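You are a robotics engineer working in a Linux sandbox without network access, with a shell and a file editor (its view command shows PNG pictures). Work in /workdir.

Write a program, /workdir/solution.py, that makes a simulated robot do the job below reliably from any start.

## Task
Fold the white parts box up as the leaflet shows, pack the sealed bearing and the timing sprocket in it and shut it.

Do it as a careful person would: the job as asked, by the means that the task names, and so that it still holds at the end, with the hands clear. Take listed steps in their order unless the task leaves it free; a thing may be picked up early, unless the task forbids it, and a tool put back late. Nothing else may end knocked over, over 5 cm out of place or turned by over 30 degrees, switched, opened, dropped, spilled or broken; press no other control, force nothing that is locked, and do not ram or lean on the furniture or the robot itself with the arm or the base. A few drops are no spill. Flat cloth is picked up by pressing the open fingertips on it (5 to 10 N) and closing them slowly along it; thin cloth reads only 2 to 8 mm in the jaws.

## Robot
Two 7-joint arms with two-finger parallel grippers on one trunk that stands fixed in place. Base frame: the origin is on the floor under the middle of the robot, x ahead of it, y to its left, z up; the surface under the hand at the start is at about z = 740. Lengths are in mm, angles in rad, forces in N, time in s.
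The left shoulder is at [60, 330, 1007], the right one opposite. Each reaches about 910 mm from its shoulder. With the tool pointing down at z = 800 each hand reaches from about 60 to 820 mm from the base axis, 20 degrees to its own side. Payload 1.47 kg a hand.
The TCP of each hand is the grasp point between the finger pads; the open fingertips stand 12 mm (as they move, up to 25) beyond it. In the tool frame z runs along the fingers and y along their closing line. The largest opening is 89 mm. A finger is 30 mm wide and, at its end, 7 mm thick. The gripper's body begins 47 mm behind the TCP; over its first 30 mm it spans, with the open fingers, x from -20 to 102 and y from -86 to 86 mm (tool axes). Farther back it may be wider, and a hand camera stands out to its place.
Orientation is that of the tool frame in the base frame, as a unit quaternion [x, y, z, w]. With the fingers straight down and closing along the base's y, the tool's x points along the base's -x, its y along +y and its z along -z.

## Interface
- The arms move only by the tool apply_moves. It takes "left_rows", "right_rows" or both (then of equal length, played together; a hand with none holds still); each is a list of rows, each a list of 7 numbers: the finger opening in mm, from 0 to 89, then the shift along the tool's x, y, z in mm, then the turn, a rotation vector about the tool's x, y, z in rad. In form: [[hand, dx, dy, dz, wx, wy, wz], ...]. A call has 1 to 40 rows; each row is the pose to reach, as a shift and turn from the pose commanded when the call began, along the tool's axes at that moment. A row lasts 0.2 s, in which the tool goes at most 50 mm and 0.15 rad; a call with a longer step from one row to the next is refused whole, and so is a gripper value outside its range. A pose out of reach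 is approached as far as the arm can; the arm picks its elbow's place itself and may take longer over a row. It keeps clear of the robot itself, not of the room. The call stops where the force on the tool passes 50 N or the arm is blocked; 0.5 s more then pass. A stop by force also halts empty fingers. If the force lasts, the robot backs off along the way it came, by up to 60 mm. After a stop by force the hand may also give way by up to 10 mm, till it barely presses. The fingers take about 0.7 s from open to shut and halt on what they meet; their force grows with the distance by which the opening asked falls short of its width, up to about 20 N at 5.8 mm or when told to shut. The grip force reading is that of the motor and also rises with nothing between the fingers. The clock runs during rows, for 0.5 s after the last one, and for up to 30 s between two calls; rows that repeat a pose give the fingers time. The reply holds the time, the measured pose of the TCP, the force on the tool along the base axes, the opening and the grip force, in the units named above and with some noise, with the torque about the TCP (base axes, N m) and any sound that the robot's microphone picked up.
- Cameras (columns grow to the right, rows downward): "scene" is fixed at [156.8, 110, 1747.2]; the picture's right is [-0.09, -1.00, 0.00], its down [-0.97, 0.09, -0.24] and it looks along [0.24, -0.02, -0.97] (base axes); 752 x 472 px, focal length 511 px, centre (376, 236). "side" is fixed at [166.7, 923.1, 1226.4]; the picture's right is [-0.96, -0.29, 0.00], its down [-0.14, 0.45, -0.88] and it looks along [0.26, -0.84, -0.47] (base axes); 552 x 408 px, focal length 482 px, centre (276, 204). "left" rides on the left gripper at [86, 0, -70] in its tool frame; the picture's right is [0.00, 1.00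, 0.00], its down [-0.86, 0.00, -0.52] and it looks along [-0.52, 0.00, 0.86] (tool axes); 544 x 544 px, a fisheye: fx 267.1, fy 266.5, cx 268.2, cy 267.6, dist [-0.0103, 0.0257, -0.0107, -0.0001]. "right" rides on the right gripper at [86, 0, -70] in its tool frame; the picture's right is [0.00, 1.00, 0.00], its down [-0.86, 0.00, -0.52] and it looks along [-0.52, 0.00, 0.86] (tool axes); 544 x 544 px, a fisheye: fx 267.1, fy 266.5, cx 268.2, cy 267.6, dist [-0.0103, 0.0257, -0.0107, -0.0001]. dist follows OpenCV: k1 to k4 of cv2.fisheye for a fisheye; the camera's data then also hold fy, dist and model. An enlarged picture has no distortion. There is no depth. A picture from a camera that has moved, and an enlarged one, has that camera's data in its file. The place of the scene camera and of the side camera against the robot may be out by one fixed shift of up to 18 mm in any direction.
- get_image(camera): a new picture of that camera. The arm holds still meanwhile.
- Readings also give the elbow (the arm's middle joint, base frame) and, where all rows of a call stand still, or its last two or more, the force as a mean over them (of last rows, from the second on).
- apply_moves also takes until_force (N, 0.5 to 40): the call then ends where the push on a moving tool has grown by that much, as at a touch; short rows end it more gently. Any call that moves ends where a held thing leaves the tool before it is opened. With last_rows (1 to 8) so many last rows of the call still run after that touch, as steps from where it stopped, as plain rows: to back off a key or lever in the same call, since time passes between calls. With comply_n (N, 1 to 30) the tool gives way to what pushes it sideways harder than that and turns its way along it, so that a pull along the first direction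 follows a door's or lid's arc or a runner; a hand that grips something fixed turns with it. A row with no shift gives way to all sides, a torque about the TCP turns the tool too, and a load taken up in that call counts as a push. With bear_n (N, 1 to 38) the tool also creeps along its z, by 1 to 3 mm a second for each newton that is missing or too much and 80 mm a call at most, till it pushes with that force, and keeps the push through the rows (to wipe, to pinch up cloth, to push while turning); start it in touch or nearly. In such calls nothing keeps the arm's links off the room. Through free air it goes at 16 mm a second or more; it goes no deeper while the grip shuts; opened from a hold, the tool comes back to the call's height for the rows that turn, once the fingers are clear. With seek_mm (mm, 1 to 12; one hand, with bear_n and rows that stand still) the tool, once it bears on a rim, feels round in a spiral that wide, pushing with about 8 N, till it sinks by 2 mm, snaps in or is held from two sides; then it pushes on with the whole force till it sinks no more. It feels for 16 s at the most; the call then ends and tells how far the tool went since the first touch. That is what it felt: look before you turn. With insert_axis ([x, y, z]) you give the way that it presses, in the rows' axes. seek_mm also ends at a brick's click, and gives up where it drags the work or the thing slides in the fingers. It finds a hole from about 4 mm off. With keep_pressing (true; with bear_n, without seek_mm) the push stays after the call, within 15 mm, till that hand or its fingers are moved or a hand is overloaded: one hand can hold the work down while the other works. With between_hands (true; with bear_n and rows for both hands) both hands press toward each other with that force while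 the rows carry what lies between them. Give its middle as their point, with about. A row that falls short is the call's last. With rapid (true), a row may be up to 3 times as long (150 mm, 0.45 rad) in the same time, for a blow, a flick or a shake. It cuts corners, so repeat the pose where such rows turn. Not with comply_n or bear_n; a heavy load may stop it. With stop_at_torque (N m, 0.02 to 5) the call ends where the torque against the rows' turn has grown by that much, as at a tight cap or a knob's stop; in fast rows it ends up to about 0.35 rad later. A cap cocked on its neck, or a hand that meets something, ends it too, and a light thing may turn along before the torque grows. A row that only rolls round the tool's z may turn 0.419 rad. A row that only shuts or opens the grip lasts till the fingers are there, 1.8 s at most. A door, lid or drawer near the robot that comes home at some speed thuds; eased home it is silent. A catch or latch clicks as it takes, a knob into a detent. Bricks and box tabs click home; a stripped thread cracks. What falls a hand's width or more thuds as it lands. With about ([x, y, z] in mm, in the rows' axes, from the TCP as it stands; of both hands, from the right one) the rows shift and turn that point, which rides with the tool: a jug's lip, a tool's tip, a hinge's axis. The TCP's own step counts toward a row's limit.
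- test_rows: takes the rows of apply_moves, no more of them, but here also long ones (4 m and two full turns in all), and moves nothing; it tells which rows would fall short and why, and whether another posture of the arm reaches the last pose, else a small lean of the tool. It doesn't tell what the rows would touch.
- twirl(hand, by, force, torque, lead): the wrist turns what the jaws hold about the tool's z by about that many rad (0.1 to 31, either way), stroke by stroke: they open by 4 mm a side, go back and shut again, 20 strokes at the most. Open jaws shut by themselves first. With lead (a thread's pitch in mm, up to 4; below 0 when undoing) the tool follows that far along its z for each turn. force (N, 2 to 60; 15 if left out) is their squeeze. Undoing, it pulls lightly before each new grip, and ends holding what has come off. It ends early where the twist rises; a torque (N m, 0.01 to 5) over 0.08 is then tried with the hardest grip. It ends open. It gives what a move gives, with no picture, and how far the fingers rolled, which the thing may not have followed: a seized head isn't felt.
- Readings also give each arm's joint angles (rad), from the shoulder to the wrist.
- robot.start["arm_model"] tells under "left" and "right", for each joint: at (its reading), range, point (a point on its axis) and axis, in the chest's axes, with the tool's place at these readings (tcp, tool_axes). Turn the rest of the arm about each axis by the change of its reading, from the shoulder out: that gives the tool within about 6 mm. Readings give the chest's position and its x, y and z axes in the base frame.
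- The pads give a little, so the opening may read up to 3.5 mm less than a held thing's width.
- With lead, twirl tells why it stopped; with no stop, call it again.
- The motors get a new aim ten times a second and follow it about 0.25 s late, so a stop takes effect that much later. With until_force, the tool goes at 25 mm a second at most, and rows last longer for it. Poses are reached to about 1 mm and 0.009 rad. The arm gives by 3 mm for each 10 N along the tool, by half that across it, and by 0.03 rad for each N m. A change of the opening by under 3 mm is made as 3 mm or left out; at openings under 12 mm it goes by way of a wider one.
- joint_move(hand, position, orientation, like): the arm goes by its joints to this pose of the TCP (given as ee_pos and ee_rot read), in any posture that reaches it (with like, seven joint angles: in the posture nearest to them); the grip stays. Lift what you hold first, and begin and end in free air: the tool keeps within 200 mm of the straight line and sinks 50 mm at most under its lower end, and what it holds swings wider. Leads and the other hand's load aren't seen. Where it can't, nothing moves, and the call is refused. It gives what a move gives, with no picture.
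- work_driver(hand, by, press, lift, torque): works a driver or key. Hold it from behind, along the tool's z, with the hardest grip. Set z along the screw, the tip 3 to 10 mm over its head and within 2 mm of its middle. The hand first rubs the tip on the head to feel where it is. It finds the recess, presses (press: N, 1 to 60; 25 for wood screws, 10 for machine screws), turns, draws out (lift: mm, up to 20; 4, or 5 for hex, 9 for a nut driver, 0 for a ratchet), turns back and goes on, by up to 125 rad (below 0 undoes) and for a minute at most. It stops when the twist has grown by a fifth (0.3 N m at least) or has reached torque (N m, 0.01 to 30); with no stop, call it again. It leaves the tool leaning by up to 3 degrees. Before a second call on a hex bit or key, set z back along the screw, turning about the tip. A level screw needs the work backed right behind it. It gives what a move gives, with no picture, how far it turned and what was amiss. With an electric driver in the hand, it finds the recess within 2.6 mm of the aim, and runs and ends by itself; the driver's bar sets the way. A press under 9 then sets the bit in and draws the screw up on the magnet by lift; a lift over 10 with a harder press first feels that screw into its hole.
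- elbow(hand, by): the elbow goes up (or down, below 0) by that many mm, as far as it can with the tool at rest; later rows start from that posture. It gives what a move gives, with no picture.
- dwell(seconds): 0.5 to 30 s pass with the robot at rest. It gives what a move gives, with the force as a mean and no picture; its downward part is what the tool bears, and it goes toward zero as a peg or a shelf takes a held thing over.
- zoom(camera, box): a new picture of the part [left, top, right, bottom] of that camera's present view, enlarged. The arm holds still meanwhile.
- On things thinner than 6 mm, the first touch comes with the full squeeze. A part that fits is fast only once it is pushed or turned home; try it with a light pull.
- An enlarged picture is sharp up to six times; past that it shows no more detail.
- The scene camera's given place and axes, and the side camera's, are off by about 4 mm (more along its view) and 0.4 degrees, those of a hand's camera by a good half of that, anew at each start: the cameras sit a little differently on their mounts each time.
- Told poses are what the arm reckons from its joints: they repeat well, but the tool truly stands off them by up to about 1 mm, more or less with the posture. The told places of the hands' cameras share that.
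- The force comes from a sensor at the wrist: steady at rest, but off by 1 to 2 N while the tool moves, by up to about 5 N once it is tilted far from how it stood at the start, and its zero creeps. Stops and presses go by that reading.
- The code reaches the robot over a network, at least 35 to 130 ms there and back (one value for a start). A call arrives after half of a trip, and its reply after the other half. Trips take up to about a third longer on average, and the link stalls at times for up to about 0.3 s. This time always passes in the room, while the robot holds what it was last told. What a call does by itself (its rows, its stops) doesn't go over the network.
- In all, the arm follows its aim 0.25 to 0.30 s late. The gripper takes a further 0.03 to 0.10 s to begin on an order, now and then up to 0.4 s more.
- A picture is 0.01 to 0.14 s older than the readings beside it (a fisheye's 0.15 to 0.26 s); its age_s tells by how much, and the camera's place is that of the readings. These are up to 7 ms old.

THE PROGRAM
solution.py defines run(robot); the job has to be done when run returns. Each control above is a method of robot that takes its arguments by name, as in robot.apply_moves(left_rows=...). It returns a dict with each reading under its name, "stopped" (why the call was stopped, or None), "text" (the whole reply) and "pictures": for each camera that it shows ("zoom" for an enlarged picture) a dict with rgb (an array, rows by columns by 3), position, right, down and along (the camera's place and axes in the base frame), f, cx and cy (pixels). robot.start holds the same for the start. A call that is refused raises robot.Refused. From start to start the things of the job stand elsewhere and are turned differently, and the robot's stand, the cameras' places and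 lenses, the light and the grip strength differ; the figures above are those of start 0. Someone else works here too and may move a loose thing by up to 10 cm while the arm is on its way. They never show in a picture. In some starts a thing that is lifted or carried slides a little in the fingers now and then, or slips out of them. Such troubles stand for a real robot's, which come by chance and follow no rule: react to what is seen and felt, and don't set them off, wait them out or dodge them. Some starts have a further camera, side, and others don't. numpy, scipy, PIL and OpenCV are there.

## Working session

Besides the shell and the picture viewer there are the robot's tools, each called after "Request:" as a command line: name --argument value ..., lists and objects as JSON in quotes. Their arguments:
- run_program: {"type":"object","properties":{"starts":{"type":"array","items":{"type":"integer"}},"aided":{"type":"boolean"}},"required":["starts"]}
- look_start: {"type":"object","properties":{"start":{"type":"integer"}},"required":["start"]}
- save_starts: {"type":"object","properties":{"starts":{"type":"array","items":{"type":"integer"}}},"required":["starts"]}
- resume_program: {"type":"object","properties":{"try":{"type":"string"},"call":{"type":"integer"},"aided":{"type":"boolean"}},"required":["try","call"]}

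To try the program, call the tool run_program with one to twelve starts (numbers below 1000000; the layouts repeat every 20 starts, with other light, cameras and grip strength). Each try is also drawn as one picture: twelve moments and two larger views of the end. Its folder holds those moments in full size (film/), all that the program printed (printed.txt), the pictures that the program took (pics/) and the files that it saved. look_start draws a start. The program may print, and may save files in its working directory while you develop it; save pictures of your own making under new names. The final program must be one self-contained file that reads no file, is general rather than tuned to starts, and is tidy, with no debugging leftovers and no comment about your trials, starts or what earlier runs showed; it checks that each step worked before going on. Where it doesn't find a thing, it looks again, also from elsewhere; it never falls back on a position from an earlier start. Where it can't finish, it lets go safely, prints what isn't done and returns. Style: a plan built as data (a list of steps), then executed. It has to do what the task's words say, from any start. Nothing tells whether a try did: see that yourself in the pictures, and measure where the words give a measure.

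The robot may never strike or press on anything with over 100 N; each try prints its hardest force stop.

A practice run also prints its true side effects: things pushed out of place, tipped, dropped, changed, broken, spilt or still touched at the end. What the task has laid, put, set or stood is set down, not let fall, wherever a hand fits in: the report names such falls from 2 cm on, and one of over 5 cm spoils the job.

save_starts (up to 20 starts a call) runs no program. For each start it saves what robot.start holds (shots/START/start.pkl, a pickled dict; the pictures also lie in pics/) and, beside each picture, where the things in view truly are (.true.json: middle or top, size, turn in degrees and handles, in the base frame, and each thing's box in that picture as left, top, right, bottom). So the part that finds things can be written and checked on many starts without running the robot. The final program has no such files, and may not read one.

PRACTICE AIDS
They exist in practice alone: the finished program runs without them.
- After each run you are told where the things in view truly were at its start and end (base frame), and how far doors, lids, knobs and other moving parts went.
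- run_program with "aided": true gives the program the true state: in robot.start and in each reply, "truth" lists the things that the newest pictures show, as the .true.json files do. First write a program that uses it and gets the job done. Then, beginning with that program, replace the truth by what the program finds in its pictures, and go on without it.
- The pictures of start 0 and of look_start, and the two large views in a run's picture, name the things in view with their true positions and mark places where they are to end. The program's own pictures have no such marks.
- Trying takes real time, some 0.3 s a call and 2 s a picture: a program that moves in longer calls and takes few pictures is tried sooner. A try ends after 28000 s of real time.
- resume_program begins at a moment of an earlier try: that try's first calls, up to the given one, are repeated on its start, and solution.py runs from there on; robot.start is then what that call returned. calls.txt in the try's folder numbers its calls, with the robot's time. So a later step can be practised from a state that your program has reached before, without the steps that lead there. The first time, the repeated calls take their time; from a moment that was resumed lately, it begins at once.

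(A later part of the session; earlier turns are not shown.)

```bash
cd /workdir/dev; ./lg 082_start61 'raise the front' 'slide the lid' 200 | head -120
```

```text
== raise the front wall t=472 call=275
 confirm 0.98 moved 1.0
 bear [-4.8 2.6 12.8]
 bear [-4.8 3.7 8.9]
 bear [-4.8 3.6 8.9]
 bench -0.2 [-0.4 2.2]
 feel 5.0 0.8 [112.6 0.7] [-0.1 -0.1]
 feel 2.0 0.9 [109.5 0.6] [-0.3 0. ]
 feel -1.5 1.1 [106.1 0.7] [-0.3 -0.1]
 feel -3.5 1.2 [105.5 1.5] [2.7 -0.2]
 touch [105.5 1.5] [2.7 -0.2]
 seat [105.4 -0.4] [4.7 2.4]
 bear [-1.1 -1. 2. ]
 bear [-0.7 -1.3 2.3]
 bear [-1.1 1.4 0.1]
 bite [104.8 -0.3] [5.9 1.9]
 seat [104.5 -0.3] [4. 2.8]
 bear [-1.6 -0.3 1.8]
 bear [-1.3 -0.6 1.7]
 bear [-0. -1.2 1.2]
 bite [104.2 -0.3] [4.8 0.8]
 prise -3.6 [69.9 70. ] [4.4 2.1]
 top | L [-2.2 40.9 7.4] F[1.4 0.6 22. ] w0 R [0.7 -74.7 59.4] F[-0.6 -4.1 4.1] w0 |
 bear [-4. -2.3 1.4]
 flat | L [-2.2 41. 7.5] F[1.5 0.5 21.6] w0 R [0.7 -72.4 57.8] F[4. -0.8 24.6] w0 |
 over | L [-2.3 41. 7.4] F[1.3 0.8 22.2] w0 R [1.6 -31.1 60. ] F[0.7 -2.5 5.3] w0 |
 MSG stopped in row 6 (right hand): the force on the tool passed its limit at 58 N (the readings are from after the stop); the commanded pose is now the measured one
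 FAIL right [2.8 -30.2 59.2] [405. -24.3 799.2 -268.7 -0.7 -0.4 0. ] [-1.6 -3.3 6.4] [0.4 0.2 0.3 2.3 -0.1 0.7 2.3]
TROUBLE raise the front wall : a move was cut short (stopped in row 6 (right hand): the force on the tool passed its limit at 58 N (the readings are from after the stop); the commanded pose is now the
 true [400.2 13.9 0.7] F=58 T=31 I=11 b[-111.6 -280.6 9. ] s[74.4 -281.8 10. ] tilt 0
 seen [401.6 12.3 0.9] F=58 T=30 I=13 W-=1 agree 0.73
 VISION ERR [1.4 -1.5 0.2] {'S-': 12, 'S+': 7}
 parts b[-113.7 -279.4] s[73. -283.4] []
== roll the inner wall down till its tabs click t=544 call=316
 confirm 0.56 moved 2.0
 bear [-5.1 3. 12.5]
 bear [-4.8 4.6 8.3]
 bear [-4.6 4.4 8.1]
 roll | L [-0.4 38.5 7.5] F[4.1 -4. 18.2] w0 R [-0.1 -123.6 42.2] F[-0.6 -0.7 0.3] w33 |
 roll | L [-0.6 38.6 7.5] F[2.3 -3.1 19.2] w0 R [-0. -81.9 48.3] F[0.6 -2.6 2.3] w34 |
 roll | L [-0.6 38.7 7.5] F[2.2 -2.6 19.5] w0 R [0.7 -72.3 26.6] F[-0.1 -3. 5.4] w53 |
 roll | L [-0.7 38.8 7.4] F[2.3 -2.2 19.6] w0 R [0.8 -78.1 22.3] F[-0.7 -5.8 8.5] w44 |
 roll | L [-0.7 38.9 7.4] F[2.6 -2.5 19.3] w0 R [0.9 -80.9 20.3] F[-2.5 -4.7 12.9] w40 |
 roll | L [-0.7 39. 7.4] F[2.4 -2. 19.3] w0 R [1.4 -80.8 20.9] F[-3. -9. 15.8] w35 |
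 roll | L [-0.8 39.1 7.4] F[2.7 -2. 19. ] w0 R [2.9 -77. 13.1] F[-5.6 -10.3 26.1] w45 |
 roll | L [-0.8 39.3 7.4] F[2.2 -1.9 19.3] w0 R [3.1 -79.9 11.4] F[-2.6 -5.1 21.1] w44 |
 roll | L [-0.8 39.3 7.4] F[1.4 -1.3 19.9] w0 R [2.5 -80.3 11.6] F[3.4 -2.1 5.3] w43 |
 roll | L [-0.9 39.4 7.4] F[1.6 -1.7 19.7] w0 R [0.2 -73.6 4.8] F[-0.9 -5.1 6.4] w52 |
 roll | L [-0.9 39.4 7.4] F[1.9 -1.9 19.8] w0 R [0.2 -74.7 6.4] F[-1.8 0. 9.2] w50 |
 roll | L [-1. 39.4 7.4] F[1.7 -1.5 20.1] w0 R [-0. -77.4 9.2] F[-0.8 -2.3 3.7] w47 |
 roll | L [-0.8 39.3 7.5] F[1.8 -1.3 20. ] w0 R [-0.7 -71.3 4.5] F[-2.3 -3.6 6.9] w54 |
 roll | L [-0.8 39.4 7.5] F[1.7 -1. 19.9] w0 R [0.1 -75.4 5.4] F[-2.1 -3.7 9.6] w48 |
 roll | L [-1. 39.4 7.5] F[1.4 -1.1 20.2] w0 R [-0.4 -76.8 7.6] F[0.6 -3.7 1.2] w46 |
 roll | L [-1. 39.5 7.5] F[1.4 -1.2 20. ] w0 R [-0.4 -71.9 3.9] F[-2.3 -3.4 6.4] w53 |
 roll | L [-1. 39.6 7.5] F[1.4 -0.7 20.3] w0 R [-0.1 -75.6 5.3] F[-2.2 -3.7 9.7] w47 |
 roll | L [-1.1 39.7 7.5] F[1.2 -0.7 20.5] w0 R [-0.4 -77.3 8.2] F[-1.5 -4.3 3.6] w45 |
 roll | L [-1.1 39.7 7.5] F[1. -0.9 20.3] w0 R [-0.7 -71.9 4. ] F[-1.4 -2.6 4.3] w53 |
 roll | L [-1.1 39.7 7.5] F[1.5 -0.6 20.5] w0 R [0.1 -75.4 5.3] F[-2.9 -2.4 9.6] w47 |
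 roll | L [-1.1 39.7 7.5] F[0.8 -0.6 20.4] w0 R [-0.4 -77.4 8.3] F[-1.3 -3.9 3.1] w44 |
TROUBLE roll the inner wall down till its tabs click : the inner wall does not come down
 true [398.7 15.6 0.7] F=58 T=52 I=19 b[-110.1 -282.3 9. ] s[75.9 -283.5 10. ] tilt 0
 seen [399.5 14.2 0.8] F=58 T=42 I=31 W-=1 agree 0.94
 VISION ERR [0.8 -1.4 0.1] {'T': -10, 'I': 12}
 parts b[-111. -281.2] s[75.5 -285.1] []
 confirm 0.91 moved 1.6
 bear [-2.5 2.4 10.4]
 bear [-3.8 2.5 8.8]
 bear [-3.8 3.7 6.9]
 roll | L [-0.8 38.8 7.5] F[3.7 -3.6 19.6] w0 R [-0.3 -122.9 45.8] F[0.5 -0.2 0.4] w33 |
 roll | L [-1. 39. 7.5] F[3.5 -3.2 19.6] w0 R [-0.2 -81.2 50.7] F[0.3 -0.9 0.6] w33 |
 roll | L [-1.3 39. 7.7] F[3.5 -2.9 19.6] w0 R [0.2 -71.7 27.8] F[-0.6 -0.1 2.6] w50 |
 roll | L [-1.3 39. 7.7] F[3. -2.7 19.6] w0 R [0.2 -74.6 22.9] F[-0.8 1.1 2.8] w38 |
 MSG stopped in row 4 (right hand): the held thing left the tool; the commanded pose is now the measured one
 FAIL right [-0.1 -78.1 21. ] [400.6 -63.9 761. -179.1 0.4 -15.1 29.2] [-0.4 0.6 0.8] [1.2 0.2 -0.6 2.5 0.8 0.5 -0.1]
 bear [-3.7 1.7 12.9]
 bear [-3.6 4.5 9.4]
 bear [-4.2 3.6 7.1]
 roll | L [-0.8 38.8 7.4] F[4. -3.8 18.8] w0 R [0.1 -78.4 20.8] F[-1.8 0.3 4.5] w29 |
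 roll | L [-0.8 38.8 7.4] F[3.6 -2.3 19.9] w0 R [0.5 -77.3 19.1] F[-0.7 2.3 2.3] w31 |
 roll | L [-0.9 38.8 7.4] F[3.3 -2. 19.9] w0 R [-0.2 -77.1 6.3] F[0. 2.3 1. ] w31 |
 roll | L [-0.9 39. 7.4] F[3.2 -1.1 20.1] w0 R [-0. -82.5 6.4] F[-2.2 -1.5 0.8] w18 |
 roll | L [-1. 39. 8.] F[2.6 -0.7 22.1] w0 R [-0.1 -83.1 9.3] F[-0.3 -2.2 -4.8] w16 |
 roll | L [-1.1 39.2 7.5] F[3.2 -1.1 20.7] w0 R [0.9 -85. 5.8] F[-0.1 1.1 0.3] w18 |
 roll | L [-1.4 38.8 7.5] F[2.6 -1.7 20.5] w0 R [0.6 -85. 5.9] F[-0.6 9.7 1.5] w14 |
 roll | L [-1.5 38.6 7.4] F[2.7 -2.4 21. ] w0 R [0.5 -87.4 5.6] F[-0.1 1.7 0.3] w9 |
 roll | L [-1.5 38.7 7.4] F[2.4 -2. 20.8] w0 R [0.4 -87.5 4.5] F[-0.7 0.8 0. ] w14 |
 roll | L [-1.6 38.7 7.4] F[2.3 -2.1 20.9] w0 R [0.1 -87.8 14.8] F[-0.5 0.6 0. ] w14 |
 roll | L [-1.8 38.7 7.4] F[2. -2.3 20.9] w0 R [-0. -87.4 14.8] F[-0.6 2. -0.2] w9 |
 MSG heard: click, click
 roll | L [-1.7 38.7 7.4] F[3. -2.5 19.6] w0 R [0.1 -87.3 14.4] F[-11.8 -5.8 29.6] w9 |
 above | L [-1.9 38.8 7.4] F[2. -2.3 20.9] w0 R [0.5 -88.3 66.1] F[0. 0. 0.] w0 |
 bear [1. 0.5 4. ]
 bear [0.6 -0.8 1.9]
 bear [-1.6 -0.1 2.2]
 pressed | L [-2. 38.9 7.4] F[1.7 -2.1 20.7] w0 R [-1.2 -89.8 54.7] F[1.6 0.1 5.8] w0 |
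 bear [0.6 -0.4 5.9]
 bear [-0.6 -1.5 3.4]
 bear [-1. -0.3 3.1]
 pressed | L [-2. 38.9 7.4] F[1.8 -2.2 20.9] w0 R [-1.7 -89.9 54.1] F[1. 0.3 12.9] w0 |
 bear [-0.9 -3.1 11.1]
 bear [-2.9 -3.5 8.5]
 bear [-2.4 -1. 5.4]
 pressed | L [-2.1 38.9 7.4] F[1.9 -2.3 20.8] w0 R [-1.6 -89.7 53.6] F[2.4 1. 19.6] w0 |
 bear [-1.5 -4.2 15. ]
 bear [-4.2 -4.4 10.7]
 bear [-3.3 -3.5 7.9]
 pressed | L [-2.3 39. 7.6] F[1.6 -2.4 20.9] w0 R [-1.5 -89.6 53.3] F[3.3 3.5 26.1] w0 |
 true [395.6 16.6 1.1] F=89 T=89 I=90 b[-109. -282.6 9. ] s[76.9 -285.2 10. ] tilt 0
 seen [396.2 15.4 1. ] F=90 T=88 I=91 W-=1 agree 0.98
 VISION ERR [0.6 -1.3 -0.1] {'Ef+': 4}
 parts b[-108.9 -281.9] s[78.2 -286.8] []
== slide the lid within easy reach t=708 call=419
```

```bash
cd /workdir/dev; ./lg 082_start63 'raise the front' 'slide the lid' 200 | head -150
```

```text
== raise the front wall t=486 call=266
 confirm 0.88 moved 1.4
 bear [-6.3 3.2 6.1]
 bear [-3.5 2.8 4.5]
 bear [-3.3 2.8 4.5]
 bench 0.1 [0.3 4.2]
 feel 5.0 1.1 [112.6 1. ] [0.1 0.1]
 feel 2.0 1.2 [109.9 1.3] [0. 0.2]
 feel -1.5 1.0 [107. 1.2] [2.6 0.2]
 touch [107. 1.2] [2.6 0.2]
 seat [107. 0.1] [4.6 2.9]
 bear [-1.7 0.4 1.4]
 bear [-1. -0.8 1.5]
 bear [-0.8 -0.8 1.3]
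 bite [106.5 0.1] [3.7 0.7]
 seat [106.3 0.2] [4.2 3.2]
 bear [-1.8 0.9 1.1]
 bear [-1.1 -0.4 1.1]
 bite [105.9 0.2] [5.6 0.9]
 prise -1.9 [72.2 70.6] [4.3 2.1]
 top | L [-1. 41. 7.3] F[0.5 0.3 23.7] w0 R [0.2 -76.6 59.8] F[-1.4 -5.1 5.3] w0 |
 bear [-7.8 -4.9 11.3]
 bear [-7.1 -5.3 8.6]
 bear [-6.8 -5.2 7.3]
 flat | L [-1. 41. 7.3] F[0.4 -0. 23.6] w0 R [-0.8 -70.8 50.9] F[6.8 2.2 18.7] w0 |
 over | L [-1. 41. 7.3] F[0.4 0.2 23.8] w0 R [-0.5 -33.2 57.4] F[0.7 -0.7 2. ] w0 |
 hook | L [-1.1 41. 7.3] F[0.3 0.2 23.7] w0 R [-0.1 -37.4 28.9] F[-0.6 2.8 7.3] w0 |
 true [440.3 2.9 0.4] F=62 T=59 I=2 b[-166.9 -211.6 9. ] s[102.6 -271.7 10. ] tilt 0
 LOST
 true [440.4 3.1 0.4] F=62 T=59 I=2 W-?1 b[-167. -211.8 9. ] s[102.6 -271.9 10. ] tilt 0
 seen [439. 3.5 0.3] F=61 T=32 I=32 W-=1 agree 0.90
 VISION ERR [-1.3 0.4 -0.2] {'Ef-': -7, 'Ef+': -6, 'T': -27, 'I': 31}
 parts b[-166.3 -210.9] s[102.9 -272.8] []
== roll the inner wall down till its tabs click t=600 call=324
 confirm 0.90 moved 1.4
 bear [-5. 4.3 9.3]
 bear [-5.1 3.9 5.6]
 bear [-3.5 1.9 4.5]
 roll | L [-0.5 38.4 7.2] F[3.2 -2. 21.6] w0 R [-0.3 -122.7 45.7] F[0.2 0.1 0.1] w33 |
 roll | L [-0.6 38.4 7.2] F[3.1 -1.8 21.9] w0 R [0.3 -81.5 51.3] F[0.1 -2.2 1.7] w33 |
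 roll | L [-0.7 38.5 7.2] F[3.4 -1.6 21.4] w0 R [0.5 -69.1 37.6] F[-4.2 -1.3 19. ] w57 |
 roll | L [-0.7 38.5 7.2] F[2.5 -1.1 22.7] w0 R [1.7 -79.5 26.7] F[-0.2 -8.1 10.6] w45 |
 roll | L [-1. 39. 7.2] F[3.2 -1.4 22. ] w0 R [1.7 -85.8 23.1] F[-0.6 -12.3 10.6] w35 |
 roll | L [-1.1 39.4 7.2] F[2.8 -0.7 22.6] w0 R [1.3 -82.7 21.3] F[0.3 -10.3 10.1] w34 |
 roll | L [-1.2 39.5 7.2] F[2.7 -0.6 22.4] w0 R [1. -79.8 10.6] F[-1.2 -8.9 11.8] w43 |
 roll | L [-0.8 39.4 7.3] F[2.7 -0.4 22.4] w0 R [1. -82.2 10.6] F[-0.8 -6.4 10.4] w41 |
 roll | L [-1. 39.7 7.2] F[2. 0.4 23.3] w0 R [0.1 -83.3 11.2] F[2.5 -5.9 0. ] w38 |
 roll | L [-1.1 39.8 7.2] F[2. 0.1 23.2] w0 R [-0.3 -77.9 8.1] F[-0.9 -7.6 7.4] w46 |
 roll | L [-1.1 39.9 7.2] F[2. 0.6 23.2] w0 R [-0.2 -81. 9.8] F[-2.7 -6.3 9.6] w42 |
 roll | L [-1.1 39.9 7.2] F[1.7 0.9 23.6] w0 R [-0.4 -81.7 10.2] F[1.1 -6.2 -0.3] w40 |
 roll | L [-1.4 39.9 7.2] F[1.7 0.9 23.5] w0 R [-0.2 -76.7 8.1] F[-1.3 -7.8 7.4] w47 |
 roll | L [-1.4 40. 7.2] F[1.8 1.1 23.6] w0 R [0.1 -80.1 9.6] F[-2.3 -7.3 9.5] w42 |
 roll | L [-1.5 40.1 7.2] F[1.4 1.3 23.9] w0 R [-0.2 -81.3 10. ] F[1.8 -6.6 -0.9] w41 |
 roll | L [-1.5 40.1 7.2] F[1.6 1.4 23.4] w0 R [-0.3 -76.1 7.7] F[-2.8 -7.7 8.4] w48 |
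 roll | L [-1.5 40.2 7.2] F[1.6 1.5 23.6] w0 R [-0. -79.1 9.4] F[-1.7 -4.8 9.2] w43 |
 roll | L [-1.5 40.3 7.2] F[1.2 1.6 24. ] w0 R [-0.4 -81.8 10.7] F[0.7 -8.6 1.6] w39 |
 roll | L [-1.6 40.3 7.2] F[1.4 1.5 23.7] w0 R [-0.2 -76. 7.7] F[-2.4 -4.7 7.4] w48 |
 roll | L [-1.6 40.3 7.2] F[1.4 1.9 23.8] w0 R [0.2 -79.4 9.3] F[-1.5 -4.1 8.8] w42 |
 roll | L [-1.6 40.4 7.2] F[1.1 1.8 24.2] w0 R [-0.3 -82.1 10.9] F[1.2 -7.3 1.1] w38 |
TROUBLE roll the inner wall down till its tabs click : the inner wall does not come down
 true [438.6 5.4 0.4] F=62 T=59 I=2 b[-165.2 -214.1 9. ] s[104.4 -274.2 10. ] tilt 0
 seen [437.7 5.2 0.2] F=62 T=27 I=38 W-=1 agree 0.94
 VISION ERR [-0.9 -0.2 -0.3] {'T': -32, 'I': 37}
 parts b[-164.3 -213.3] s[105.2 -275.4] []
 confirm 0.87 moved 0.9
 bear [-4.1 3.7 7.8]
 bear [-4.2 2.4 5.9]
 bear [-3.6 3.6 4.1]
 roll | L [-1.3 38.6 7.2] F[3.5 -3.5 22.1] w0 R [-0.5 -122.8 45.6] F[0.3 -0.3 0.9] w33 |
 roll | L [-1.4 38.7 7.2] F[3.3 -3.2 22.4] w0 R [-0.2 -81.5 50.8] F[0.3 -0.2 1.6] w33 |
 roll | L [-1.4 38.8 7.1] F[1.8 -1.7 23.4] w0 R [0.7 -72.2 29.4] F[0.3 -1.1 4.6] w50 |
 MSG stopped in row 4 (right hand): the held thing left the tool; the commanded pose is now the measured one
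 FAIL right [0.3 -74. 25. ] [438.2 -68.7 765. -179.6 -0. -23. 38.2] [0. 0.3 2.4] [1.6 0.5 -1.1 2.4 1.3 0.8 -0.5]
 bear [-4.1 2.5 6. ]
 bear [-4.4 4.2 6.4]
 bear [-3.4 2. 3.8]
 roll | L [0.1 37.9 7.1] F[3.3 -2. 22.1] w0 R [0.5 -75.4 22.8] F[-0.3 1.4 5. ] w38 |
 roll | L [-0. 37.9 7.1] F[3.2 -2.4 22. ] w0 R [0.1 -78.3 19.8] F[0.4 2.7 3.3] w30 |
 roll | L [-0. 37.9 7.1] F[3.2 -2.3 22.1] w0 R [0.1 -77.9 18.2] F[0.5 2.6 2.5] w30 |
 roll | L [-0. 37.9 7.1] F[3. -2.1 22.3] w0 R [-0.3 -77.6 4.9] F[-1. 2.4 0.6] w33 |
 roll | L [-0. 38.2 7.1] F[2.8 -1.4 22.3] w0 R [0.2 -85.4 5. ] F[-1.4 -2.5 1.6] w15 |
 roll | L [-0.1 38.2 7.1] F[2.9 -1.6 22.4] w0 R [-0. -87.9 5.1] F[-0.4 0.1 2.4] w9 |
 MSG heard: click, click
 roll | L [-0.1 38.2 7.1] F[2.7 -1.5 22.4] w0 R [0.5 -87.9 4.1] F[-0.3 0.6 0. ] w14 |
 roll | L [-0.2 38.3 7.1] F[2.6 -1.5 22.4] w0 R [0.1 -86.9 14.2] F[0.1 0.6 -0.1] w14 |
 roll | L [-0.2 38.3 7.1] F[2.5 -1.3 22.7] w0 R [-0.2 -87.7 14.2] F[-0.4 0.7 0.2] w10 |
 roll | L [-0.2 38.3 7.1] F[3.6 -1.7 21.3] w0 R [-0.2 -87.7 14.1] F[-13.6 -4.1 28.5] w9 |
 above | L [-0.4 38.4 7. ] F[1.7 -1.8 23.2] w0 R [0. -88. 65.7] F[0. 0. 0.] w0 |
 bear [0.8 0.1 2.9]
 bear [-1. -0.1 1.1]
 pressed | L [-0.4 38.4 7. ] F[1.7 -1.7 23.1] w0 R [-1.1 -88.1 55. ] F[1. 0.1 6.9] w0 |
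 bear [-1.7 -0.1 5.7]
 bear [-1.1 -0.9 3.8]
 bear [-3.5 -1.4 4.3]
 pressed | L [-0.6 38.4 7.1] F[1.7 -1.6 23. ] w0 R [-1.2 -88.1 54.5] F[3.5 1.4 11.7] w0 |
 bear [-4. -1.3 10.6]
 bear [-5.1 -1.2 8.7]
 bear [-4.5 -0.9 6.5]
 pressed | L [-0.7 38.4 7.2] F[1.5 -1.7 23.2] w0 R [-1.2 -88. 54. ] F[4.5 0.9 18.5] w0 |
 bear [-6.4 -1.2 16.2]
 bear [-8.2 -2.4 12.1]
 bear [-6.2 -2. 7.5]
 pressed | L [-0.8 38.4 7.2] F[1.5 -1.8 23. ] w0 R [-1.2 -87.8 53.8] F[6.2 2. 26.5] w0 |
 true [436.8 6.4 0.4] F=90 T=92 I=88 b[-163.4 -215.2 9. ] s[106.1 -275.2 10. ] tilt 0
 seen [435.6 6.7 0.4] F=90 T=88 I=91 W-=1 agree 0.97
 parts b[-163. -214.1] s[106.4 -276.8] []
== slide the lid within easy reach t=757 call=421
```

```bash
cd /workdir/dev; cat core.py ops.py
```

```text
"""Fold the white parts box, pack the sealed bearing and the timing sprocket, and shut it."""

from contextlib import suppress
from dataclasses import dataclass, field
from functools import partial
from typing import Callable

import cv2
import numpy as np
from scipy.spatial.transform import Rotation

HANDS = ("left", "right")
UP = np.array([0.0, 0.0, 1.0])
DOWN = np.diag([-1.0, 1.0, -1.0])
TABLE_Z = 740.0
TIP = np.array([0.0, 0.0, 24.0])    # end of the shut fingers, in the tool frame
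FINGER = 15.0                       # half the width of a finger
JOINT_STIFFNESS = np.array([550.0, 500.0, 550.0, 1000.0, 600.0, 500.0, 300.0])  # N m / rad


class Failed(Exception):
    """A step did not do what it should."""


class Slipped(Failed):
    """What the jaws held has left them."""


def vec(*values):
    return np.array(values, float)


def rot_z(degrees):
    return Rotation.from_euler("z", degrees, degrees=True).as_matrix()


# A pose is seven numbers: the end of the shut fingers (x, y, z), the hand's yaw (unwrapped,
# degrees), how far the wrist leans toward +x and +y (degrees), and the opening of the jaws.

def orientation(pose):
    lean = Rotation.from_rotvec([-pose[5], pose[4], 0.0], degrees=True).as_matrix()
    return lean @ rot_z(pose[3]) @ DOWN


def tcp_of(pose):
    return pose[:3] - orientation(pose) @ TIP


def shifted(pose, by):
    return np.r_[pose[:3] + by, pose[3:]]


def changed(pose, z=None, gap=None):
    pose = pose.copy()
    if z is not None:
        pose[2] = z
    if gap is not None:
        pose[6] = gap
    return pose


def finger_rise(gap):
    """How much shorter the fingers are at this opening than when shut."""
    return 54.3 - np.sqrt(55.0 ** 2 - (gap / 2 - 9.0) ** 2)


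class Arm:
    """Kinematics of one arm, from the robot's own description of it."""

    def __init__(self, start, hand):
        model = start["arm_model"][hand]
        axes, origin = np.array(start["chest axes"]).T, np.array(start["chest position"])
        self.zero = np.array(model["at"])
        self.points = np.array(model["point"]) @ axes.T + origin
        self.axes = np.array(model["axis"]) @ axes.T
        self.tcp = axes @ model["tcp"] + origin
        self.tool = Rotation.from_matrix(axes @ np.array(model["tool_axes"]).T).as_matrix()

    def forward(self, joints):
        """Fingertip, orientation and the fingertip's Jacobian at these joint angles."""
        turn, shift, points, axes = np.eye(3), np.zeros(3), [], []
        steps = Rotation.from_rotvec(self.axes * (joints - self.zero)[:, None]).as_matrix()
        for step, point, axis in zip(steps, self.points, self.axes):
            points.append(turn @ point + shift)
            axes.append(turn @ axis)
            shift = shift + turn @ (point - step @ point)
            turn = turn @ step
        tip = turn @ (self.tcp + self.tool @ TIP) + shift
        return tip, turn @ self.tool, np.vstack([np.cross(axes, tip - points).T, np.transpose(axes)])

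    def upright_posture(self, pose):
        """Joint angles for the pose with the elbow straight above the arm's line."""
        joints = vec(0.2, 0.0, 0.0, 2.0, 0.0, 1.2, np.radians(abs(pose[3])) - 2.9)
        free, scale = [0, 1, 3, 4, 5, 6], vec(1, 1, 1, 300, 300, 300)
        for _ in range(40):
            tip, turn, jacobian = self.forward(joints)
            error = np.r_[pose[:3] - tip, Rotation.from_matrix(orientation(pose) @ turn.T).as_rotvec()]
            step = np.linalg.lstsq(jacobian[:, free] * scale[:, None], error * scale, rcond=None)[0]
            joints[free] += np.clip(step, -0.3, 0.3)
        return joints


class Rig:
    """Both arms: moves through poses and keeps track of what they were told."""

    def __init__(self, robot):
        self.robot, self.reading, self.clicks = robot, robot.start, 0
        self.arms = {hand: Arm(robot.start, hand) for hand in HANDS}
        self.zero = {hand: np.zeros(3) for hand in HANDS}
        self.aim = {hand: vec(0, 0, 0, 0, 0, 0, min(89.0, robot.start[hand + "_width"])) for hand in HANDS}
        for hand in HANDS:
            self.aim[hand] = self.pose(hand)

    def note(self, reply):
        if "left_ee_pos" in reply:
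            self.reading = reply
        self.clicks += sum(line.count("click") for line in reply["text"].splitlines() if line.startswith("heard"))
        return reply

    def picture(self, hand):
        return self.note(self.robot.get_image(camera=hand))["pictures"][hand]

    def wait(self, seconds):
        if seconds:
            self.note(self.robot.dwell(seconds=seconds))

    def pose(self, hand):
        """The measured pose, with the opening that was asked for."""
        turn = Rotation.from_quat(self.reading[hand + "_ee_rot"]).as_matrix()
        back = -turn[:, 2]
        lean = back[:2] * np.degrees(np.arctan2(np.hypot(*back[:2]), back[2])) / max(np.hypot(*back[:2]), 1e-9)
        flat = orientation(vec(0, 0, 0, 0, *lean)).T @ turn
        yaw, told = -np.degrees(np.arctan2(flat[1, 0], flat[0, 0])), self.aim[hand]
        yaw += 360 * np.round((told[3] - yaw) / 360)
        return np.r_[self.reading[hand + "_ee_pos"] + turn @ TIP, yaw, lean, told[6]]

    def width(self, hand):
        return self.reading[hand + "_width"]

    def force(self, hand):
        return np.array(self.reading[hand + "_contact_force"]) - self.zero[hand]

    def tare(self, hand):
        self.zero[hand] = np.array(self.reading[hand + "_contact_force"])

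    def give(self, hand, force):
        """How far the fingertips yield to this force."""
        jacobian = self.arms[hand].forward(np.array(self.reading[hand + "_joint angles"]))[2][:3]
        return jacobian @ (jacobian.T @ force / JOINT_STIFFNESS) / 1000

    def steps(self, hand, way, speed):
        """The way cut into poses that lie one row apart."""
        poses = [self.aim[hand]]
        for goal in way:
            last = poses[-1]
            only_rolls = not np.any(np.r_[(goal - last)[:3], goal[4:6], last[4:6]])
            turn = abs(goal[3] - last[3]) / (2.5 if only_rolls else 1) + np.hypot(*(goal - last)[4:6])
            far = max(np.linalg.norm(goal[:3] - last[:3]), np.linalg.norm(tcp_of(goal) - tcp_of(last)))
            count = max(1, int(np.ceil(max(far / (0.2 * speed), turn / 7.5) - 1e-6)))
            poses += list(np.linspace(last, goal, count + 1)[1:])
        return poses[1:]

    def rows(self, hand, poses):
        origin, axes = tcp_of(self.aim[hand]), orientation(self.aim[hand]).T
        return [[float(pose[6]), *(axes @ (tcp_of(pose) - origin)).tolist(),
                 *Rotation.from_matrix(axes @ orientation(pose)).as_rotvec().tolist()] for pose in poses]

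    def move(self, ways, speed=200.0, rest=0):
        """Move each hand through its list of poses, then stand for `rest` rows."""
        steps = {hand: self.steps(hand, way, speed) for hand, way in ways.items()}
        count = max(map(len, steps.values())) + rest
        for poses in steps.values():
            poses += [poses[-1]] * (count - len(poses))
        first = 0
        while first < count:
            size = 40
            for hand, poses in steps.items():
                turned = [abs(pose[3] - self.aim[hand][3]) > 150 for pose in poses[first:first + 40]]
                size = min(size, turned.index(True) if any(turned) else 40)
            parts = {hand: poses[first:first + size] for hand, poses in steps.items()}
            reply = self.note(self.robot.apply_moves(**{hand + "_rows": self.rows(hand, part)
                                                        for hand, part in parts.items()}))
            for hand, part in parts.items():
                self.aim[hand] = part[-1]
            self.check(reply, parts)
            first += size

    def check(self, reply, hands):
        """Give up the move if it was stopped or fell short."""
        short = [hand for hand in hands if np.linalg.norm(self.pose(hand)[:3] - self.aim[hand][:3])
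                 > 5 + 1.5 * np.linalg.norm(self.force(hand))
                 or abs(self.pose(hand)[3] - self.aim[hand][3]) > 6]
        if reply["stopped"] or short:
            for hand in HANDS if reply["stopped"] else short:
                self.aim[hand] = self.pose(hand)
            why = reply["stopped"] or "out of reach"
            raise (Slipped if "left the tool" in why else Failed)(f"a move was cut short ({why})")

    def go(self, hand, *way, **options):
        self.move({hand: list(way)}, **options)

    def grip(self, hand, gap, rest=5):
        self.go(hand, changed(self.aim[hand], gap=gap), rest=rest)

    def rise(self, hands, height):
        """Take the load off without dragging anything, then go straight up to this height over the bench."""
        self.move({hand: [shifted(self.pose(hand), UP * 4)] for hand in hands}, speed=40.0)
        self.move({hand: [changed(self.aim[hand], z=max(self.aim[hand][2], TABLE_Z + height))] for hand in hands})

    def straighten(self, hand, pose):
        """Go to a pose high in free air with the elbow upright."""
        self.note(self.robot.joint_move(
            hand=hand, position=tcp_of(pose).tolist(), like=self.arms[hand].upright_posture(pose).tolist(),
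            orientation=Rotation.from_matrix(orientation(pose)).as_quat().tolist()))
        self.aim[hand] = changed(pose, gap=self.aim[hand][6])

    def bear(self, wants, speed=20.0, tries=3, within=1.5):
        """Lean on things: each hand goes to its pose and on until it feels its force."""
        aims = {hand: shifted(pose, -self.give(hand, force)) for hand, (pose, force) in wants.items()}
        for _ in range(tries):
            self.move({hand: [aim] for hand, aim in aims.items()}, speed=speed, rest=2)
            misses = {hand: force - self.force(hand) for hand, (_, force) in wants.items()}
            worst = max(np.abs(miss).max() for miss in misses.values())
            LOG('bear', *misses.values())
            if worst < within:
                break
            aims = {hand: shifted(aims[hand], -self.give(hand, miss)) for hand, miss in misses.items()}
        return worst


class Frame:
    """The blank's own axes: origin on the table under the middle of its floor, y toward the lid."""

    def __init__(self, x, y, yaw):
        self.origin, self.yaw, self.axes = vec(x, y, TABLE_Z), yaw, rot_z(yaw)

    def point(self, local):
        return self.origin + np.asarray(local, float) @ self.axes.T

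    def local(self, point):
        return (np.asarray(point)[..., :3] - self.origin) @ self.axes

    def pose(self, local, yaw, lean=(0, 0), gap=0.0):
        return np.r_[self.point(local), yaw + self.yaw, self.axes[:2, :2] @ lean, gap]



# ---------------------------------------------------------------- touching the card

MOST_GIVE = 32.0    # an arm that is kept much farther than this from its aim counts as blocked


def lowest_corner(pose):
    """How far the lowest corner of the shut fingers lies under the middle of their end."""
    return np.abs(orientation(pose)[2, :2]) @ [FINGER, 4.6]


def hover(pose, height=10.0):
    return shifted(pose, UP * (height + lowest_corner(pose)))


def press_down(rig, spots, force=26.0):
    """From just above its spot, each hand presses straight down on the card."""
    rig.move({hand: [hover(spot, -2.5)] for hand, spot in spots.items()}, speed=25.0, rest=2)
    force = min(force, *(MOST_GIVE / np.linalg.norm(rig.give(hand, UP)) for hand in spots))
    wants = {hand: (changed(hover(spot, 0), z=rig.pose(hand)[2]), UP * force) for hand, spot in spots.items()}
    if rig.bear(wants, speed=30.0, within=0.12 * force + 1) > 0.4 * force + 1:
        raise Failed("the card is not where the hand presses")


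def ease_off(rig, hand, height):
    """Rise slowly from the card, so that what the hand has tipped up settles gently."""
    rig.go(hand, rig.pose(hand), shifted(rig.pose(hand), UP * height), speed=40.0)


class Crease:
    """A hinge line on the bench, and a shut hand that works on its panel with its narrow side."""

    def __init__(self, rig, box, hand, yaw, at, out, length):
        self.rig, self.box, self.hand, self.yaw = rig, box, hand, yaw
        self.at, self.out, self.length = vec(*at, 0), vec(*out, 0), length
        self.bench = 0.0    # the height at which this hand has felt the bench

    def pose(self, away, z, force=(0, 0)):
        """The finger's leading edge so far from the hinge and so high, when it bears `force`."""
        pose = self.box.pose(self.at + self.out * (away + FINGER) + UP * z, self.yaw)
        return shifted(pose, -self.rig.give(self.hand, self.push(*force)))

    def ready(self):
        return self.pose(self.length + 6, 8)

    def push(self, outward, upward):
        return self.box.axes @ self.out * outward + UP * upward

    def where(self):
        offset = self.box.local(self.rig.pose(self.hand)) - self.at
        return offset @ self.out - FINGER, offset[2]

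    def felt(self):
        force = self.rig.force(self.hand) @ self.box.axes
        return force @ self.out, force[2]

    def touch(self):
        """Feel for the bench, then for the card's edge just above it, and tell where that is."""
        self.rig.go(self.hand, *(self.pose(self.length + 7, z) for z in np.linspace(2.4, -1.8, 7)), speed=25.0, rest=2)
        self.bench = self.where()[1] if self.felt()[1] > 0.9 else 0.3    # none is felt beyond its rim
        LOG('bench', self.bench, np.array(self.felt()))
        if self.bench > 2.0:
            raise Failed("the finger stands on the card instead of beside it")
        z = self.bench + 1
        for away in self.length + vec(5, 2, -1.5, -3.5, -5.5, -7.5, -9.5):
            self.rig.go(self.hand, self.pose(away, z), speed=15.0, rest=2)
            outward, upward = self.felt()
            LOG('feel', away - self.length, z, np.array(self.where()), np.array(self.felt()))
            if outward > 1.3 + 1.5 * max(0, upward):
                return self.where()[0]
            z += np.clip(self.bench + 1 - self.where()[1], -1, 0.5)
        raise Failed("the card's edge is not where it was seen")

    def bite(self, edge, force):
        """With the fingertips down on the bench, push against the card's edge, and tell where it is."""
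        self.rig.go(self.hand, self.pose(edge + 1.5, self.where()[1]), self.pose(edge + 1.5, self.bench - 1),
                    self.pose(edge - 2.5, self.bench - 1), speed=10.0, rest=2)
        LOG('seat', np.array(self.where()), np.array(self.felt()))
        self.rig.bear({self.hand: (self.pose(*self.where()), self.push(force, 2.0))}, speed=8.0, within=1.2)
        LOG('bite', np.array(self.where()), np.array(self.felt()))
        return self.where()[0]

    def prise(self, force, upto=46, sag=0.0):
        """Lift the panel's edge off the bench by friction, far enough for the crease to set."""
        rig, hand, length = self.rig, self.hand, self.length

        def arc(degrees):
            cos, sin = np.cos(np.radians(degrees)), np.sin(np.radians(degrees))
            reach = length - sag * min(1, degrees / 20) ** 2 - 4 * (degrees / upto) ** 2
            return shifted(start, self.push(reach * cos - length, reach * sin + min(2, degrees / 2)))
        for more in (1.0, 1.15, 1.3):
            edge = self.touch()
            LOG('touch', np.array(self.where()), np.array(self.felt()))
            edge = self.bite(edge, 0.75 * force * more)
            rig.go(hand, shifted(rig.aim[hand], UP * 5), speed=3.0)
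            rig.go(hand, self.pose(edge + 2.5, 4), speed=10.0)
            edge = self.bite(edge + 0.5, force * more)
            start = rig.aim[hand]
            angles = np.r_[np.degrees(np.arange(1, 11) / length), np.linspace(630 / length, upto, 20)]
            rig.go(hand, *map(arc, angles), speed=30.0, rest=2)
            LOG('prise', edge - length, np.array(self.where()), np.array(self.felt()))
            if self.felt()[0] > 2.0:
                self.at += self.out * (edge + 1 - length)
                return
            rig.go(hand, self.pose(length + 6, self.where()[1]), self.ready(), speed=50.0)
        raise Failed("the card's edge slid off the finger")

    def swing(self, angles, force):
        """Carry a prised edge through these angles by friction, bearing on it with an even force."""
        def arc(degrees):
            cos, sin = np.cos(np.radians(degrees)), np.sin(np.radians(degrees))
            return self.pose(reach * cos + sin, 1.5 + reach * sin - cos, (force * cos, force * sin))
        away, z = self.where()
        reach = np.hypot(away, z - 1.5)
        for last, angle in zip(angles, angles[1:]):
            self.rig.go(self.hand, *map(arc, np.linspace(last, angle, 4)[1:]), speed=50.0, rest=2)
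            borne = np.dot(self.felt(), (np.cos(np.radians(angle)), np.sin(np.radians(angle))))
            LOG('swing', angle, reach, borne, np.array(self.where()), np.array(self.felt()))
            if borne < 1.0:
                raise Failed("the card's edge slid off the finger")
            reach += 0.2 * (borne - force)

    def fold_over(self, degrees, hold, aside=(0, 0, 0), force=4.5):
        """Get behind the raised panel, push it over, keep it there for a while and ease it back."""
        rig, hand, length = self.rig, self.hand, self.length

        def arc(degrees):
            cos, sin = np.cos(np.radians(degrees)), np.sin(np.radians(degrees))
            bear = force * sin, -force * cos * (degrees > 90)
            if degrees <= 90:
                return self.pose(length * cos + 1.5 * sin, max(3.5, 1.5 + length * sin - 13), bear)
            return self.pose((length - 13) * cos + 1.5 * sin, 1.5 + (length - 13) * sin - 1.5 * cos, bear)
        rig.go(hand, self.pose(length + 3, self.where()[1]), self.pose(length + 3, 3.5), speed=50.0)
        self.at += aside
        rig.go(hand, *map(arc, np.linspace(20, degrees, 24)), speed=50.0, rest=2)
        LOG('over', degrees, np.array(self.where()), np.array(self.felt()))
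        rig.wait(hold)
        rig.go(hand, *map(arc, np.linspace(degrees, 0.45 * degrees - 10, 9)), speed=80.0)


def forward(degrees):
    """The direction of a front panel that is folded this far in all, in the box's axes."""
    return vec(0, -np.cos(np.radians(degrees)), np.sin(np.radians(degrees)))


def backward(degrees):
    """The same for a back panel."""
    return forward(180 - degrees)


def on_inner_wall(wall, roll, reach):
    """A point of the inner wall's outer face; `roll` is the sum of the two folds at the wall's top."""
    return (vec(0, -91.5, 1.5) + 51.1 * forward(wall) + 6.9 * forward(wall + 0.58 * roll)
            + reach * forward(wall + roll) - 1.5 * forward(wall + roll + 90))


def on_back(reach, *folds):
    """A point of the outer face of the back wall, the lid or the flap, given the folds up to it."""
    angles = np.cumsum(folds)
    hinge = sum((length * backward(angle) for length, angle in zip((51.1, 173.4), angles[:-1])), vec(0, 91.5, 1.5))
    return hinge + reach * backward(angles[-1]) + 1.5 * backward(angles[-1] - 90)


def from_behind(box, point, lean=50):
    """The left hand, leaning back, with the leading edge of its fingertips at this point."""
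    return box.pose(point + 4.6 * backward(-lean), 180, (0, lean))


def from_front(box, point, lean, gap, finger=1):
    """The right hand, leaning to the front, with its upper (1) or lower (-1) fingertip at this point."""
    middle = point - finger * gap / 2 * backward(lean) + finger_rise(gap) * backward(lean - 90)
    return box.pose(middle, -180, (0, -lean), gap)
```

```bash
cd /workdir/dev; cat dbg.py; cat mk; cat x7.py; cat mkfinal; cat /tmp/ti3.py
```

```text
import pickle,zlib
np.set_printoptions(precision=1, suppress=True, linewidth=220)
SCORES={}; TRUTH={}; FRESH=set(); REC=[]; STATE={}; CUR={'step':'','job':None}
TN={'near side':'left side','far side':'right side','near front ear':'left front ear','far front ear':'right front ear','near back ear':'left back ear','far back ear':'right back ear','front wall':'front wall','wall top':'wall top','inner wall':'inner wall','back wall':'back wall','lid':'lid','near wing':'left lid wing','far wing':'right lid wing','flap':'lid flap'}
SHORT=dict(zip(TN,'S- S+ Ef- Ef+ Eb- Eb+ F T I B L W- W+ P'.split()))
PN={'bearing':'sealed bearing','sprocket':'timing sprocket'}
OUT=[]
def say(*a,loud=False):
    t=' '.join(f'{x:.1f}' if isinstance(x,float) else str(x) for x in a)
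    with open('log.txt','a') as f: f.write(t+'\n')
    if loud: print(t[:200])
def LOG(tag,*a):
    if tag=='STEP':
        CUR['step']=a[0]; say(f"== {a[0]} t={CUR['job'].rig.reading['clock']:.0f} call={CUR['calls']}"); snapshot()
    elif tag=='TROUBLE': say('TROUBLE',CUR['step'],':',*a,loud=True)
    else: say('  ',tag,*a)
def snapshot():
    j=CUR['job']
    STATE[CUR['step']]=(CUR['calls'],zlib.compress(pickle.dumps(dict(aim=j.rig.aim,zero=j.rig.zero,clicks=j.rig.clicks,cams={h:(c.mount,c.tint) for h,c in j.cameras.items()},box=j.box and j.box.numbers(),spot=j.spot and j.spot.numbers(),parts=j.parts,tabs=j.tabs_home,packed=j.packed,bench=j.bench and (j.bench.inside.clip(-100,100).astype(np.int8),j.bench.room.clip(0,120).astype(np.int8))))))
    pickle.dump(STATE,open('state.pkl','wb'))
_note=Rig.note; _check=Rig.check; _jinit=Job.__init__; _views=Job.views; _track=track; _confirm=Job.confirm; _survey=survey; _cal=calibrate; _look=Job.look
CUR['calls']=0
def note(s,r):
    CUR['calls']+=1
    for l in r.get('text','').split('\n'):
        if l and not l.startswith(('clock','left_','right_','chest','stops so far','left joints','right joints','taken')) and 'as was asked' not in l and 'f, cx and cy' not in l: say('  MSG',l[:200])
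    tr=r.get('truth')
    if tr and r.get('pictures'):
        if isinstance(tr,dict): tr=tr['things']
        for t in tr:
            n=t['name'].replace('white parts box','').strip() or 'box'
            TRUTH[n]=t; FRESH.add(n)
    return _note(s,r)
def check(s,r,hands):
    try: _check(s,r,hands)
    except Failed:
        b=CUR['job'].box
        for h in hands: say('  FAIL',h,b.local(s.pose(h)) if b else '',s.pose(h),s.force(h),np.array(s.reading[h+'_joint angles']))
        raise
def jinit(s,robot):
    _jinit(s,robot); CUR['job']=s
    if 'RESUME' in globals():
        import base64
        step,(calls,d)=pickle.loads(base64.b64decode(RESUME)); d=pickle.loads(zlib.decompress(d)); CUR['calls']=calls
        s.rig.aim,s.rig.zero,s.rig.clicks,s.parts=d['aim'],d['zero'],d['clicks'],d['parts']
        for h,(m,t) in d['cams'].items(): s.cameras[h].mount[:]=m; s.cameras[h].tint=t
        s.box=Box.of(d['box']); s.spot=Box.of(d['spot'])
        k=[p.what for p in PLAN].index(globals().get('FROM',step)); del PLAN[:k]; s.bench=Bench.__new__(Bench); s.bench.grid=bench_grid((500,0),(440,720),4,TABLE_Z); s.bench.inside,s.bench.room=(x.astype(float) for x in d['bench']); s.packed=d['packed'] if isinstance(d['packed'],dict) else {k:k in d['packed'] for k in PARTS}; s.tabs_home=d.get('tabs',False)
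    if 'UNTIL' in globals(): del PLAN[[p.what for p in PLAN].index(UNTIL)+1:]
def true_box(old):
    T=TRUTH
    if 'box' not in FRESH: return None
    yaw=T['box']['yaw']
    n=[(k,p) for k,p in {'front wall':(0,-91.5),'back wall':(0,91.5),'left side':(-86.5,0),'right side':(86.5,0)}.items() if k in FRESH]
    ax=[np.degrees(np.arctan2(T[k]['axis'][1],T[k]['axis'][0])) for k,_ in n]
    ax=[(a-yaw+45)%90-45+yaw for a in ax]; yaw=np.mean(ax+[yaw])
    o=np.mean([np.array(T[k]['pivot'][:2])-rot_z(yaw)[:2,:2]@p for k,p in n]+[T['box']['centre'][:2]],0)
    return Box(*o,yaw,{k:T[v]['now'] if v in FRESH else old.folds[k] for k,v in TN.items()})
def angles(b,fresh=True):
    return ' '.join(f"{SHORT[k]}{'=' if TN[k] in FRESH or not fresh else '?'}{b.folds[k]:.0f}" for k in TN if abs(b.folds[k])>.6)
def views(s,hands=HANDS):
    FRESH.clear(); v=_views(s,hands); t=s.box and true_box(s.box)
    REC.append(dict(step=CUR['step'],t=s.rig.reading['clock'],hands=list(hands),pics=[dict(x.picture,rgb=cv2.imencode('.png',np.asarray(x.picture['rgb']))[1]) for x in v],mounts=[x.mount.copy() for x in v],tints=[x.camera.tint for x in v],
        box=s.box and s.box.numbers(),true=t and t.numbers(),fresh=[k for k in TN if TN[k] in FRESH],parts={k:TRUTH[n]['centre'] for k,n in PN.items() if n in FRESH},kind=''))
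    with open('looks.pkl','ab') as f:
        if len(REC)>1: pickle.dump(REC[-2],f)
    return v
def track(views,box,before,expected):
    REC[-1].update(kind='look',expected=expected,before=before)
    b=_track(views,box,before,expected); t=true_box(box.folded(expected))
    if t:
        say('   true',t.numbers()[:3],angles(t),*[f"{k[0]}{t.local(TRUTH[n]['centre'])}" for k,n in PN.items() if n in FRESH],'tilt',TRUTH['box']['tilt'])
        if USE_TRUTH: return t
    if b:
        say('   seen',b.numbers()[:3],angles(b,False),f'agree {agreement(views,b):.2f}')
        if t:
            e=(b.numbers()-t.numbers()); bad={SHORT[k]:round(x) for k,x in zip(NAMES[1:],e[3:]) if abs(x)>4 and TN[k] in FRESH}
            if bad or abs(e[:3]).max()>2: say('   VISION ERR',e[:3],bad)
    else: say('   LOST')
    with open('last.pkl','wb') as f: pickle.dump(REC[-1],f)
    return b
def confirm(s,hands,*more):
    v=s.views(hands); REC[-1]['kind']='confirm'; a=agreement(v,s.box); t=true_box(s.box)
    moved=t and np.linalg.norm(t.origin-s.box.origin)
    say('   confirm',f'{a:.2f}','moved',moved)
    s.views=lambda hands: v
    try: _confirm(s,hands,*more)
    finally: del s.views
def after(f):
    def g(job):
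        f(job); t=true_box(job.box); say('   got',job.box.numbers()[:3],'true',t and t.numbers()[:3],'spot',job.spot.origin[0],job.parts,*[c.mount for c in job.cameras.values()])
        if USE_TRUTH and t: job.box=t
    return g
for p in PLAN:
    if p.act in (survey,calibrate): p.act=after(p.act)
def PEEK(job,tag):
    rig,b=job.rig,job.box; t=None
    if PEEKS and (PEEKS is True or any(k in CUR['step'] for k in PEEKS)):
        FRESH.clear(); rig.note(rig.robot.get_image(camera='side' if 'side' in rig.robot.start.get('pictures',{}) else 'scene')); t=true_box(b)
    say('  ',tag,'|',*[f"{h[0].upper()} {b.local(rig.pose(h))} F{rig.force(h)@b.axes} w{rig.width(h):.0f}" for h in HANDS],'|',*((angles(t),b.local(t.origin)[:2],TRUTH['box']['tilt']) if t else ()))
def look(s,*a):
    _look(s,*a); say('   parts',*[f"{k[0]}{s.box.local(np.r_[p,0])[:2]}" for k,p in s.parts.items()],[k for k in s.packed if s.packed[k]])
Job.look=look; Rig.note=note; Rig.check=check; Job.__init__=jinit; Job.views=views; Job.confirm=confirm
_run=run
def run(robot):
    try:
        _run(robot)
        if globals().get('HOLD'): CUR['job'].rig.wait(30); CUR['job'].rig.wait(30)
    finally:
        with open('looks.pkl','ab') as f:
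            if REC: pickle.dump(REC[-1],f)
        say('END t=',CUR['job'].rig.reading['clock'])
#!/usr/bin/env python3
# mk [-r RUNDIR 'step words'] [NAME=value ...]
import sys,glob,os,pickle,base64
os.chdir('/workdir/dev'); a=sys.argv[1:]; pre='USE_TRUTH=False\nPEEKS=False\n'
if a and a[0]=='-r':
    st=pickle.load(open(f'/workdir/runs/{a[1]}/state.pkl','rb'))
    k=[x for x in st if a[2] in x][0]; pre+='RESUME=%r\n'%base64.b64encode(pickle.dumps((k,st[k]))).decode(); print(a[1],k,'call',st[k][0]); a=a[3:]
extra=[x for x in a if x.endswith('.py')]
pre+=''.join(x+'\n' for x in a if x not in extra)
open('../solution.py','w').write(''.join(open(f).read() for f in ('core.py','model.py','eyes.py','ops.py','job.py'))+'\n'+pre+''.join(open(f).read() for f in ['dbg.py']+extra))

_j7=Job.__init__
def j7(s,robot):
    global RESUME,PEEKS
    if robot.start['clock']<50:
        del RESUME; PEEKS=False; return _j7(s,robot)
    _j7(s,robot)
    for h in HANDS: s.rig.aim[h]=np.r_[s.rig.pose(h)[:4],0,0,0]
    s.box=Box(452,-92.2,0.4,s.box.folds|{'back wall':85,'lid':81,'flap':83})
Job.__init__=j7
#!/usr/bin/env python3
import os,re
os.chdir('/workdir/dev')
s=''.join(open(f).read() for f in ('core.py','model.py','eyes.py','ops.py','job.py'))
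s=''.join(l for l in s.splitlines(True) if not re.match(r'\s*(LOG\(|PEEK\(|SCORES\[)',l))
s=re.sub(r'\n{4,}','\n\n\n',s).rstrip('\n')+'\n'
open('../solution.py','w').write(s)
import re,glob,sys
for f in sorted(glob.glob('/workdir/runs/%s*/log.txt'%sys.argv[1])):
    s=open(f).read()
    m=re.search(r'== raise the front wall(.*?)== roll',s,re.S)
    if not m: continue
    a=re.findall(r'true .*?(F=\S+ T=\S+ I=\S+)',m.group(1))
    ov=re.findall(r'(top|flat|hook) \|.*?R \[\s*\S+(.*?)\] F\[\s*\S+(.*?)\]',m.group(1))
    print(f.split('/')[3][9:],a,re.sub(' +',' ',' '.join(f'{x}[{y}|{z}]' for x,y,z in ov)))
```

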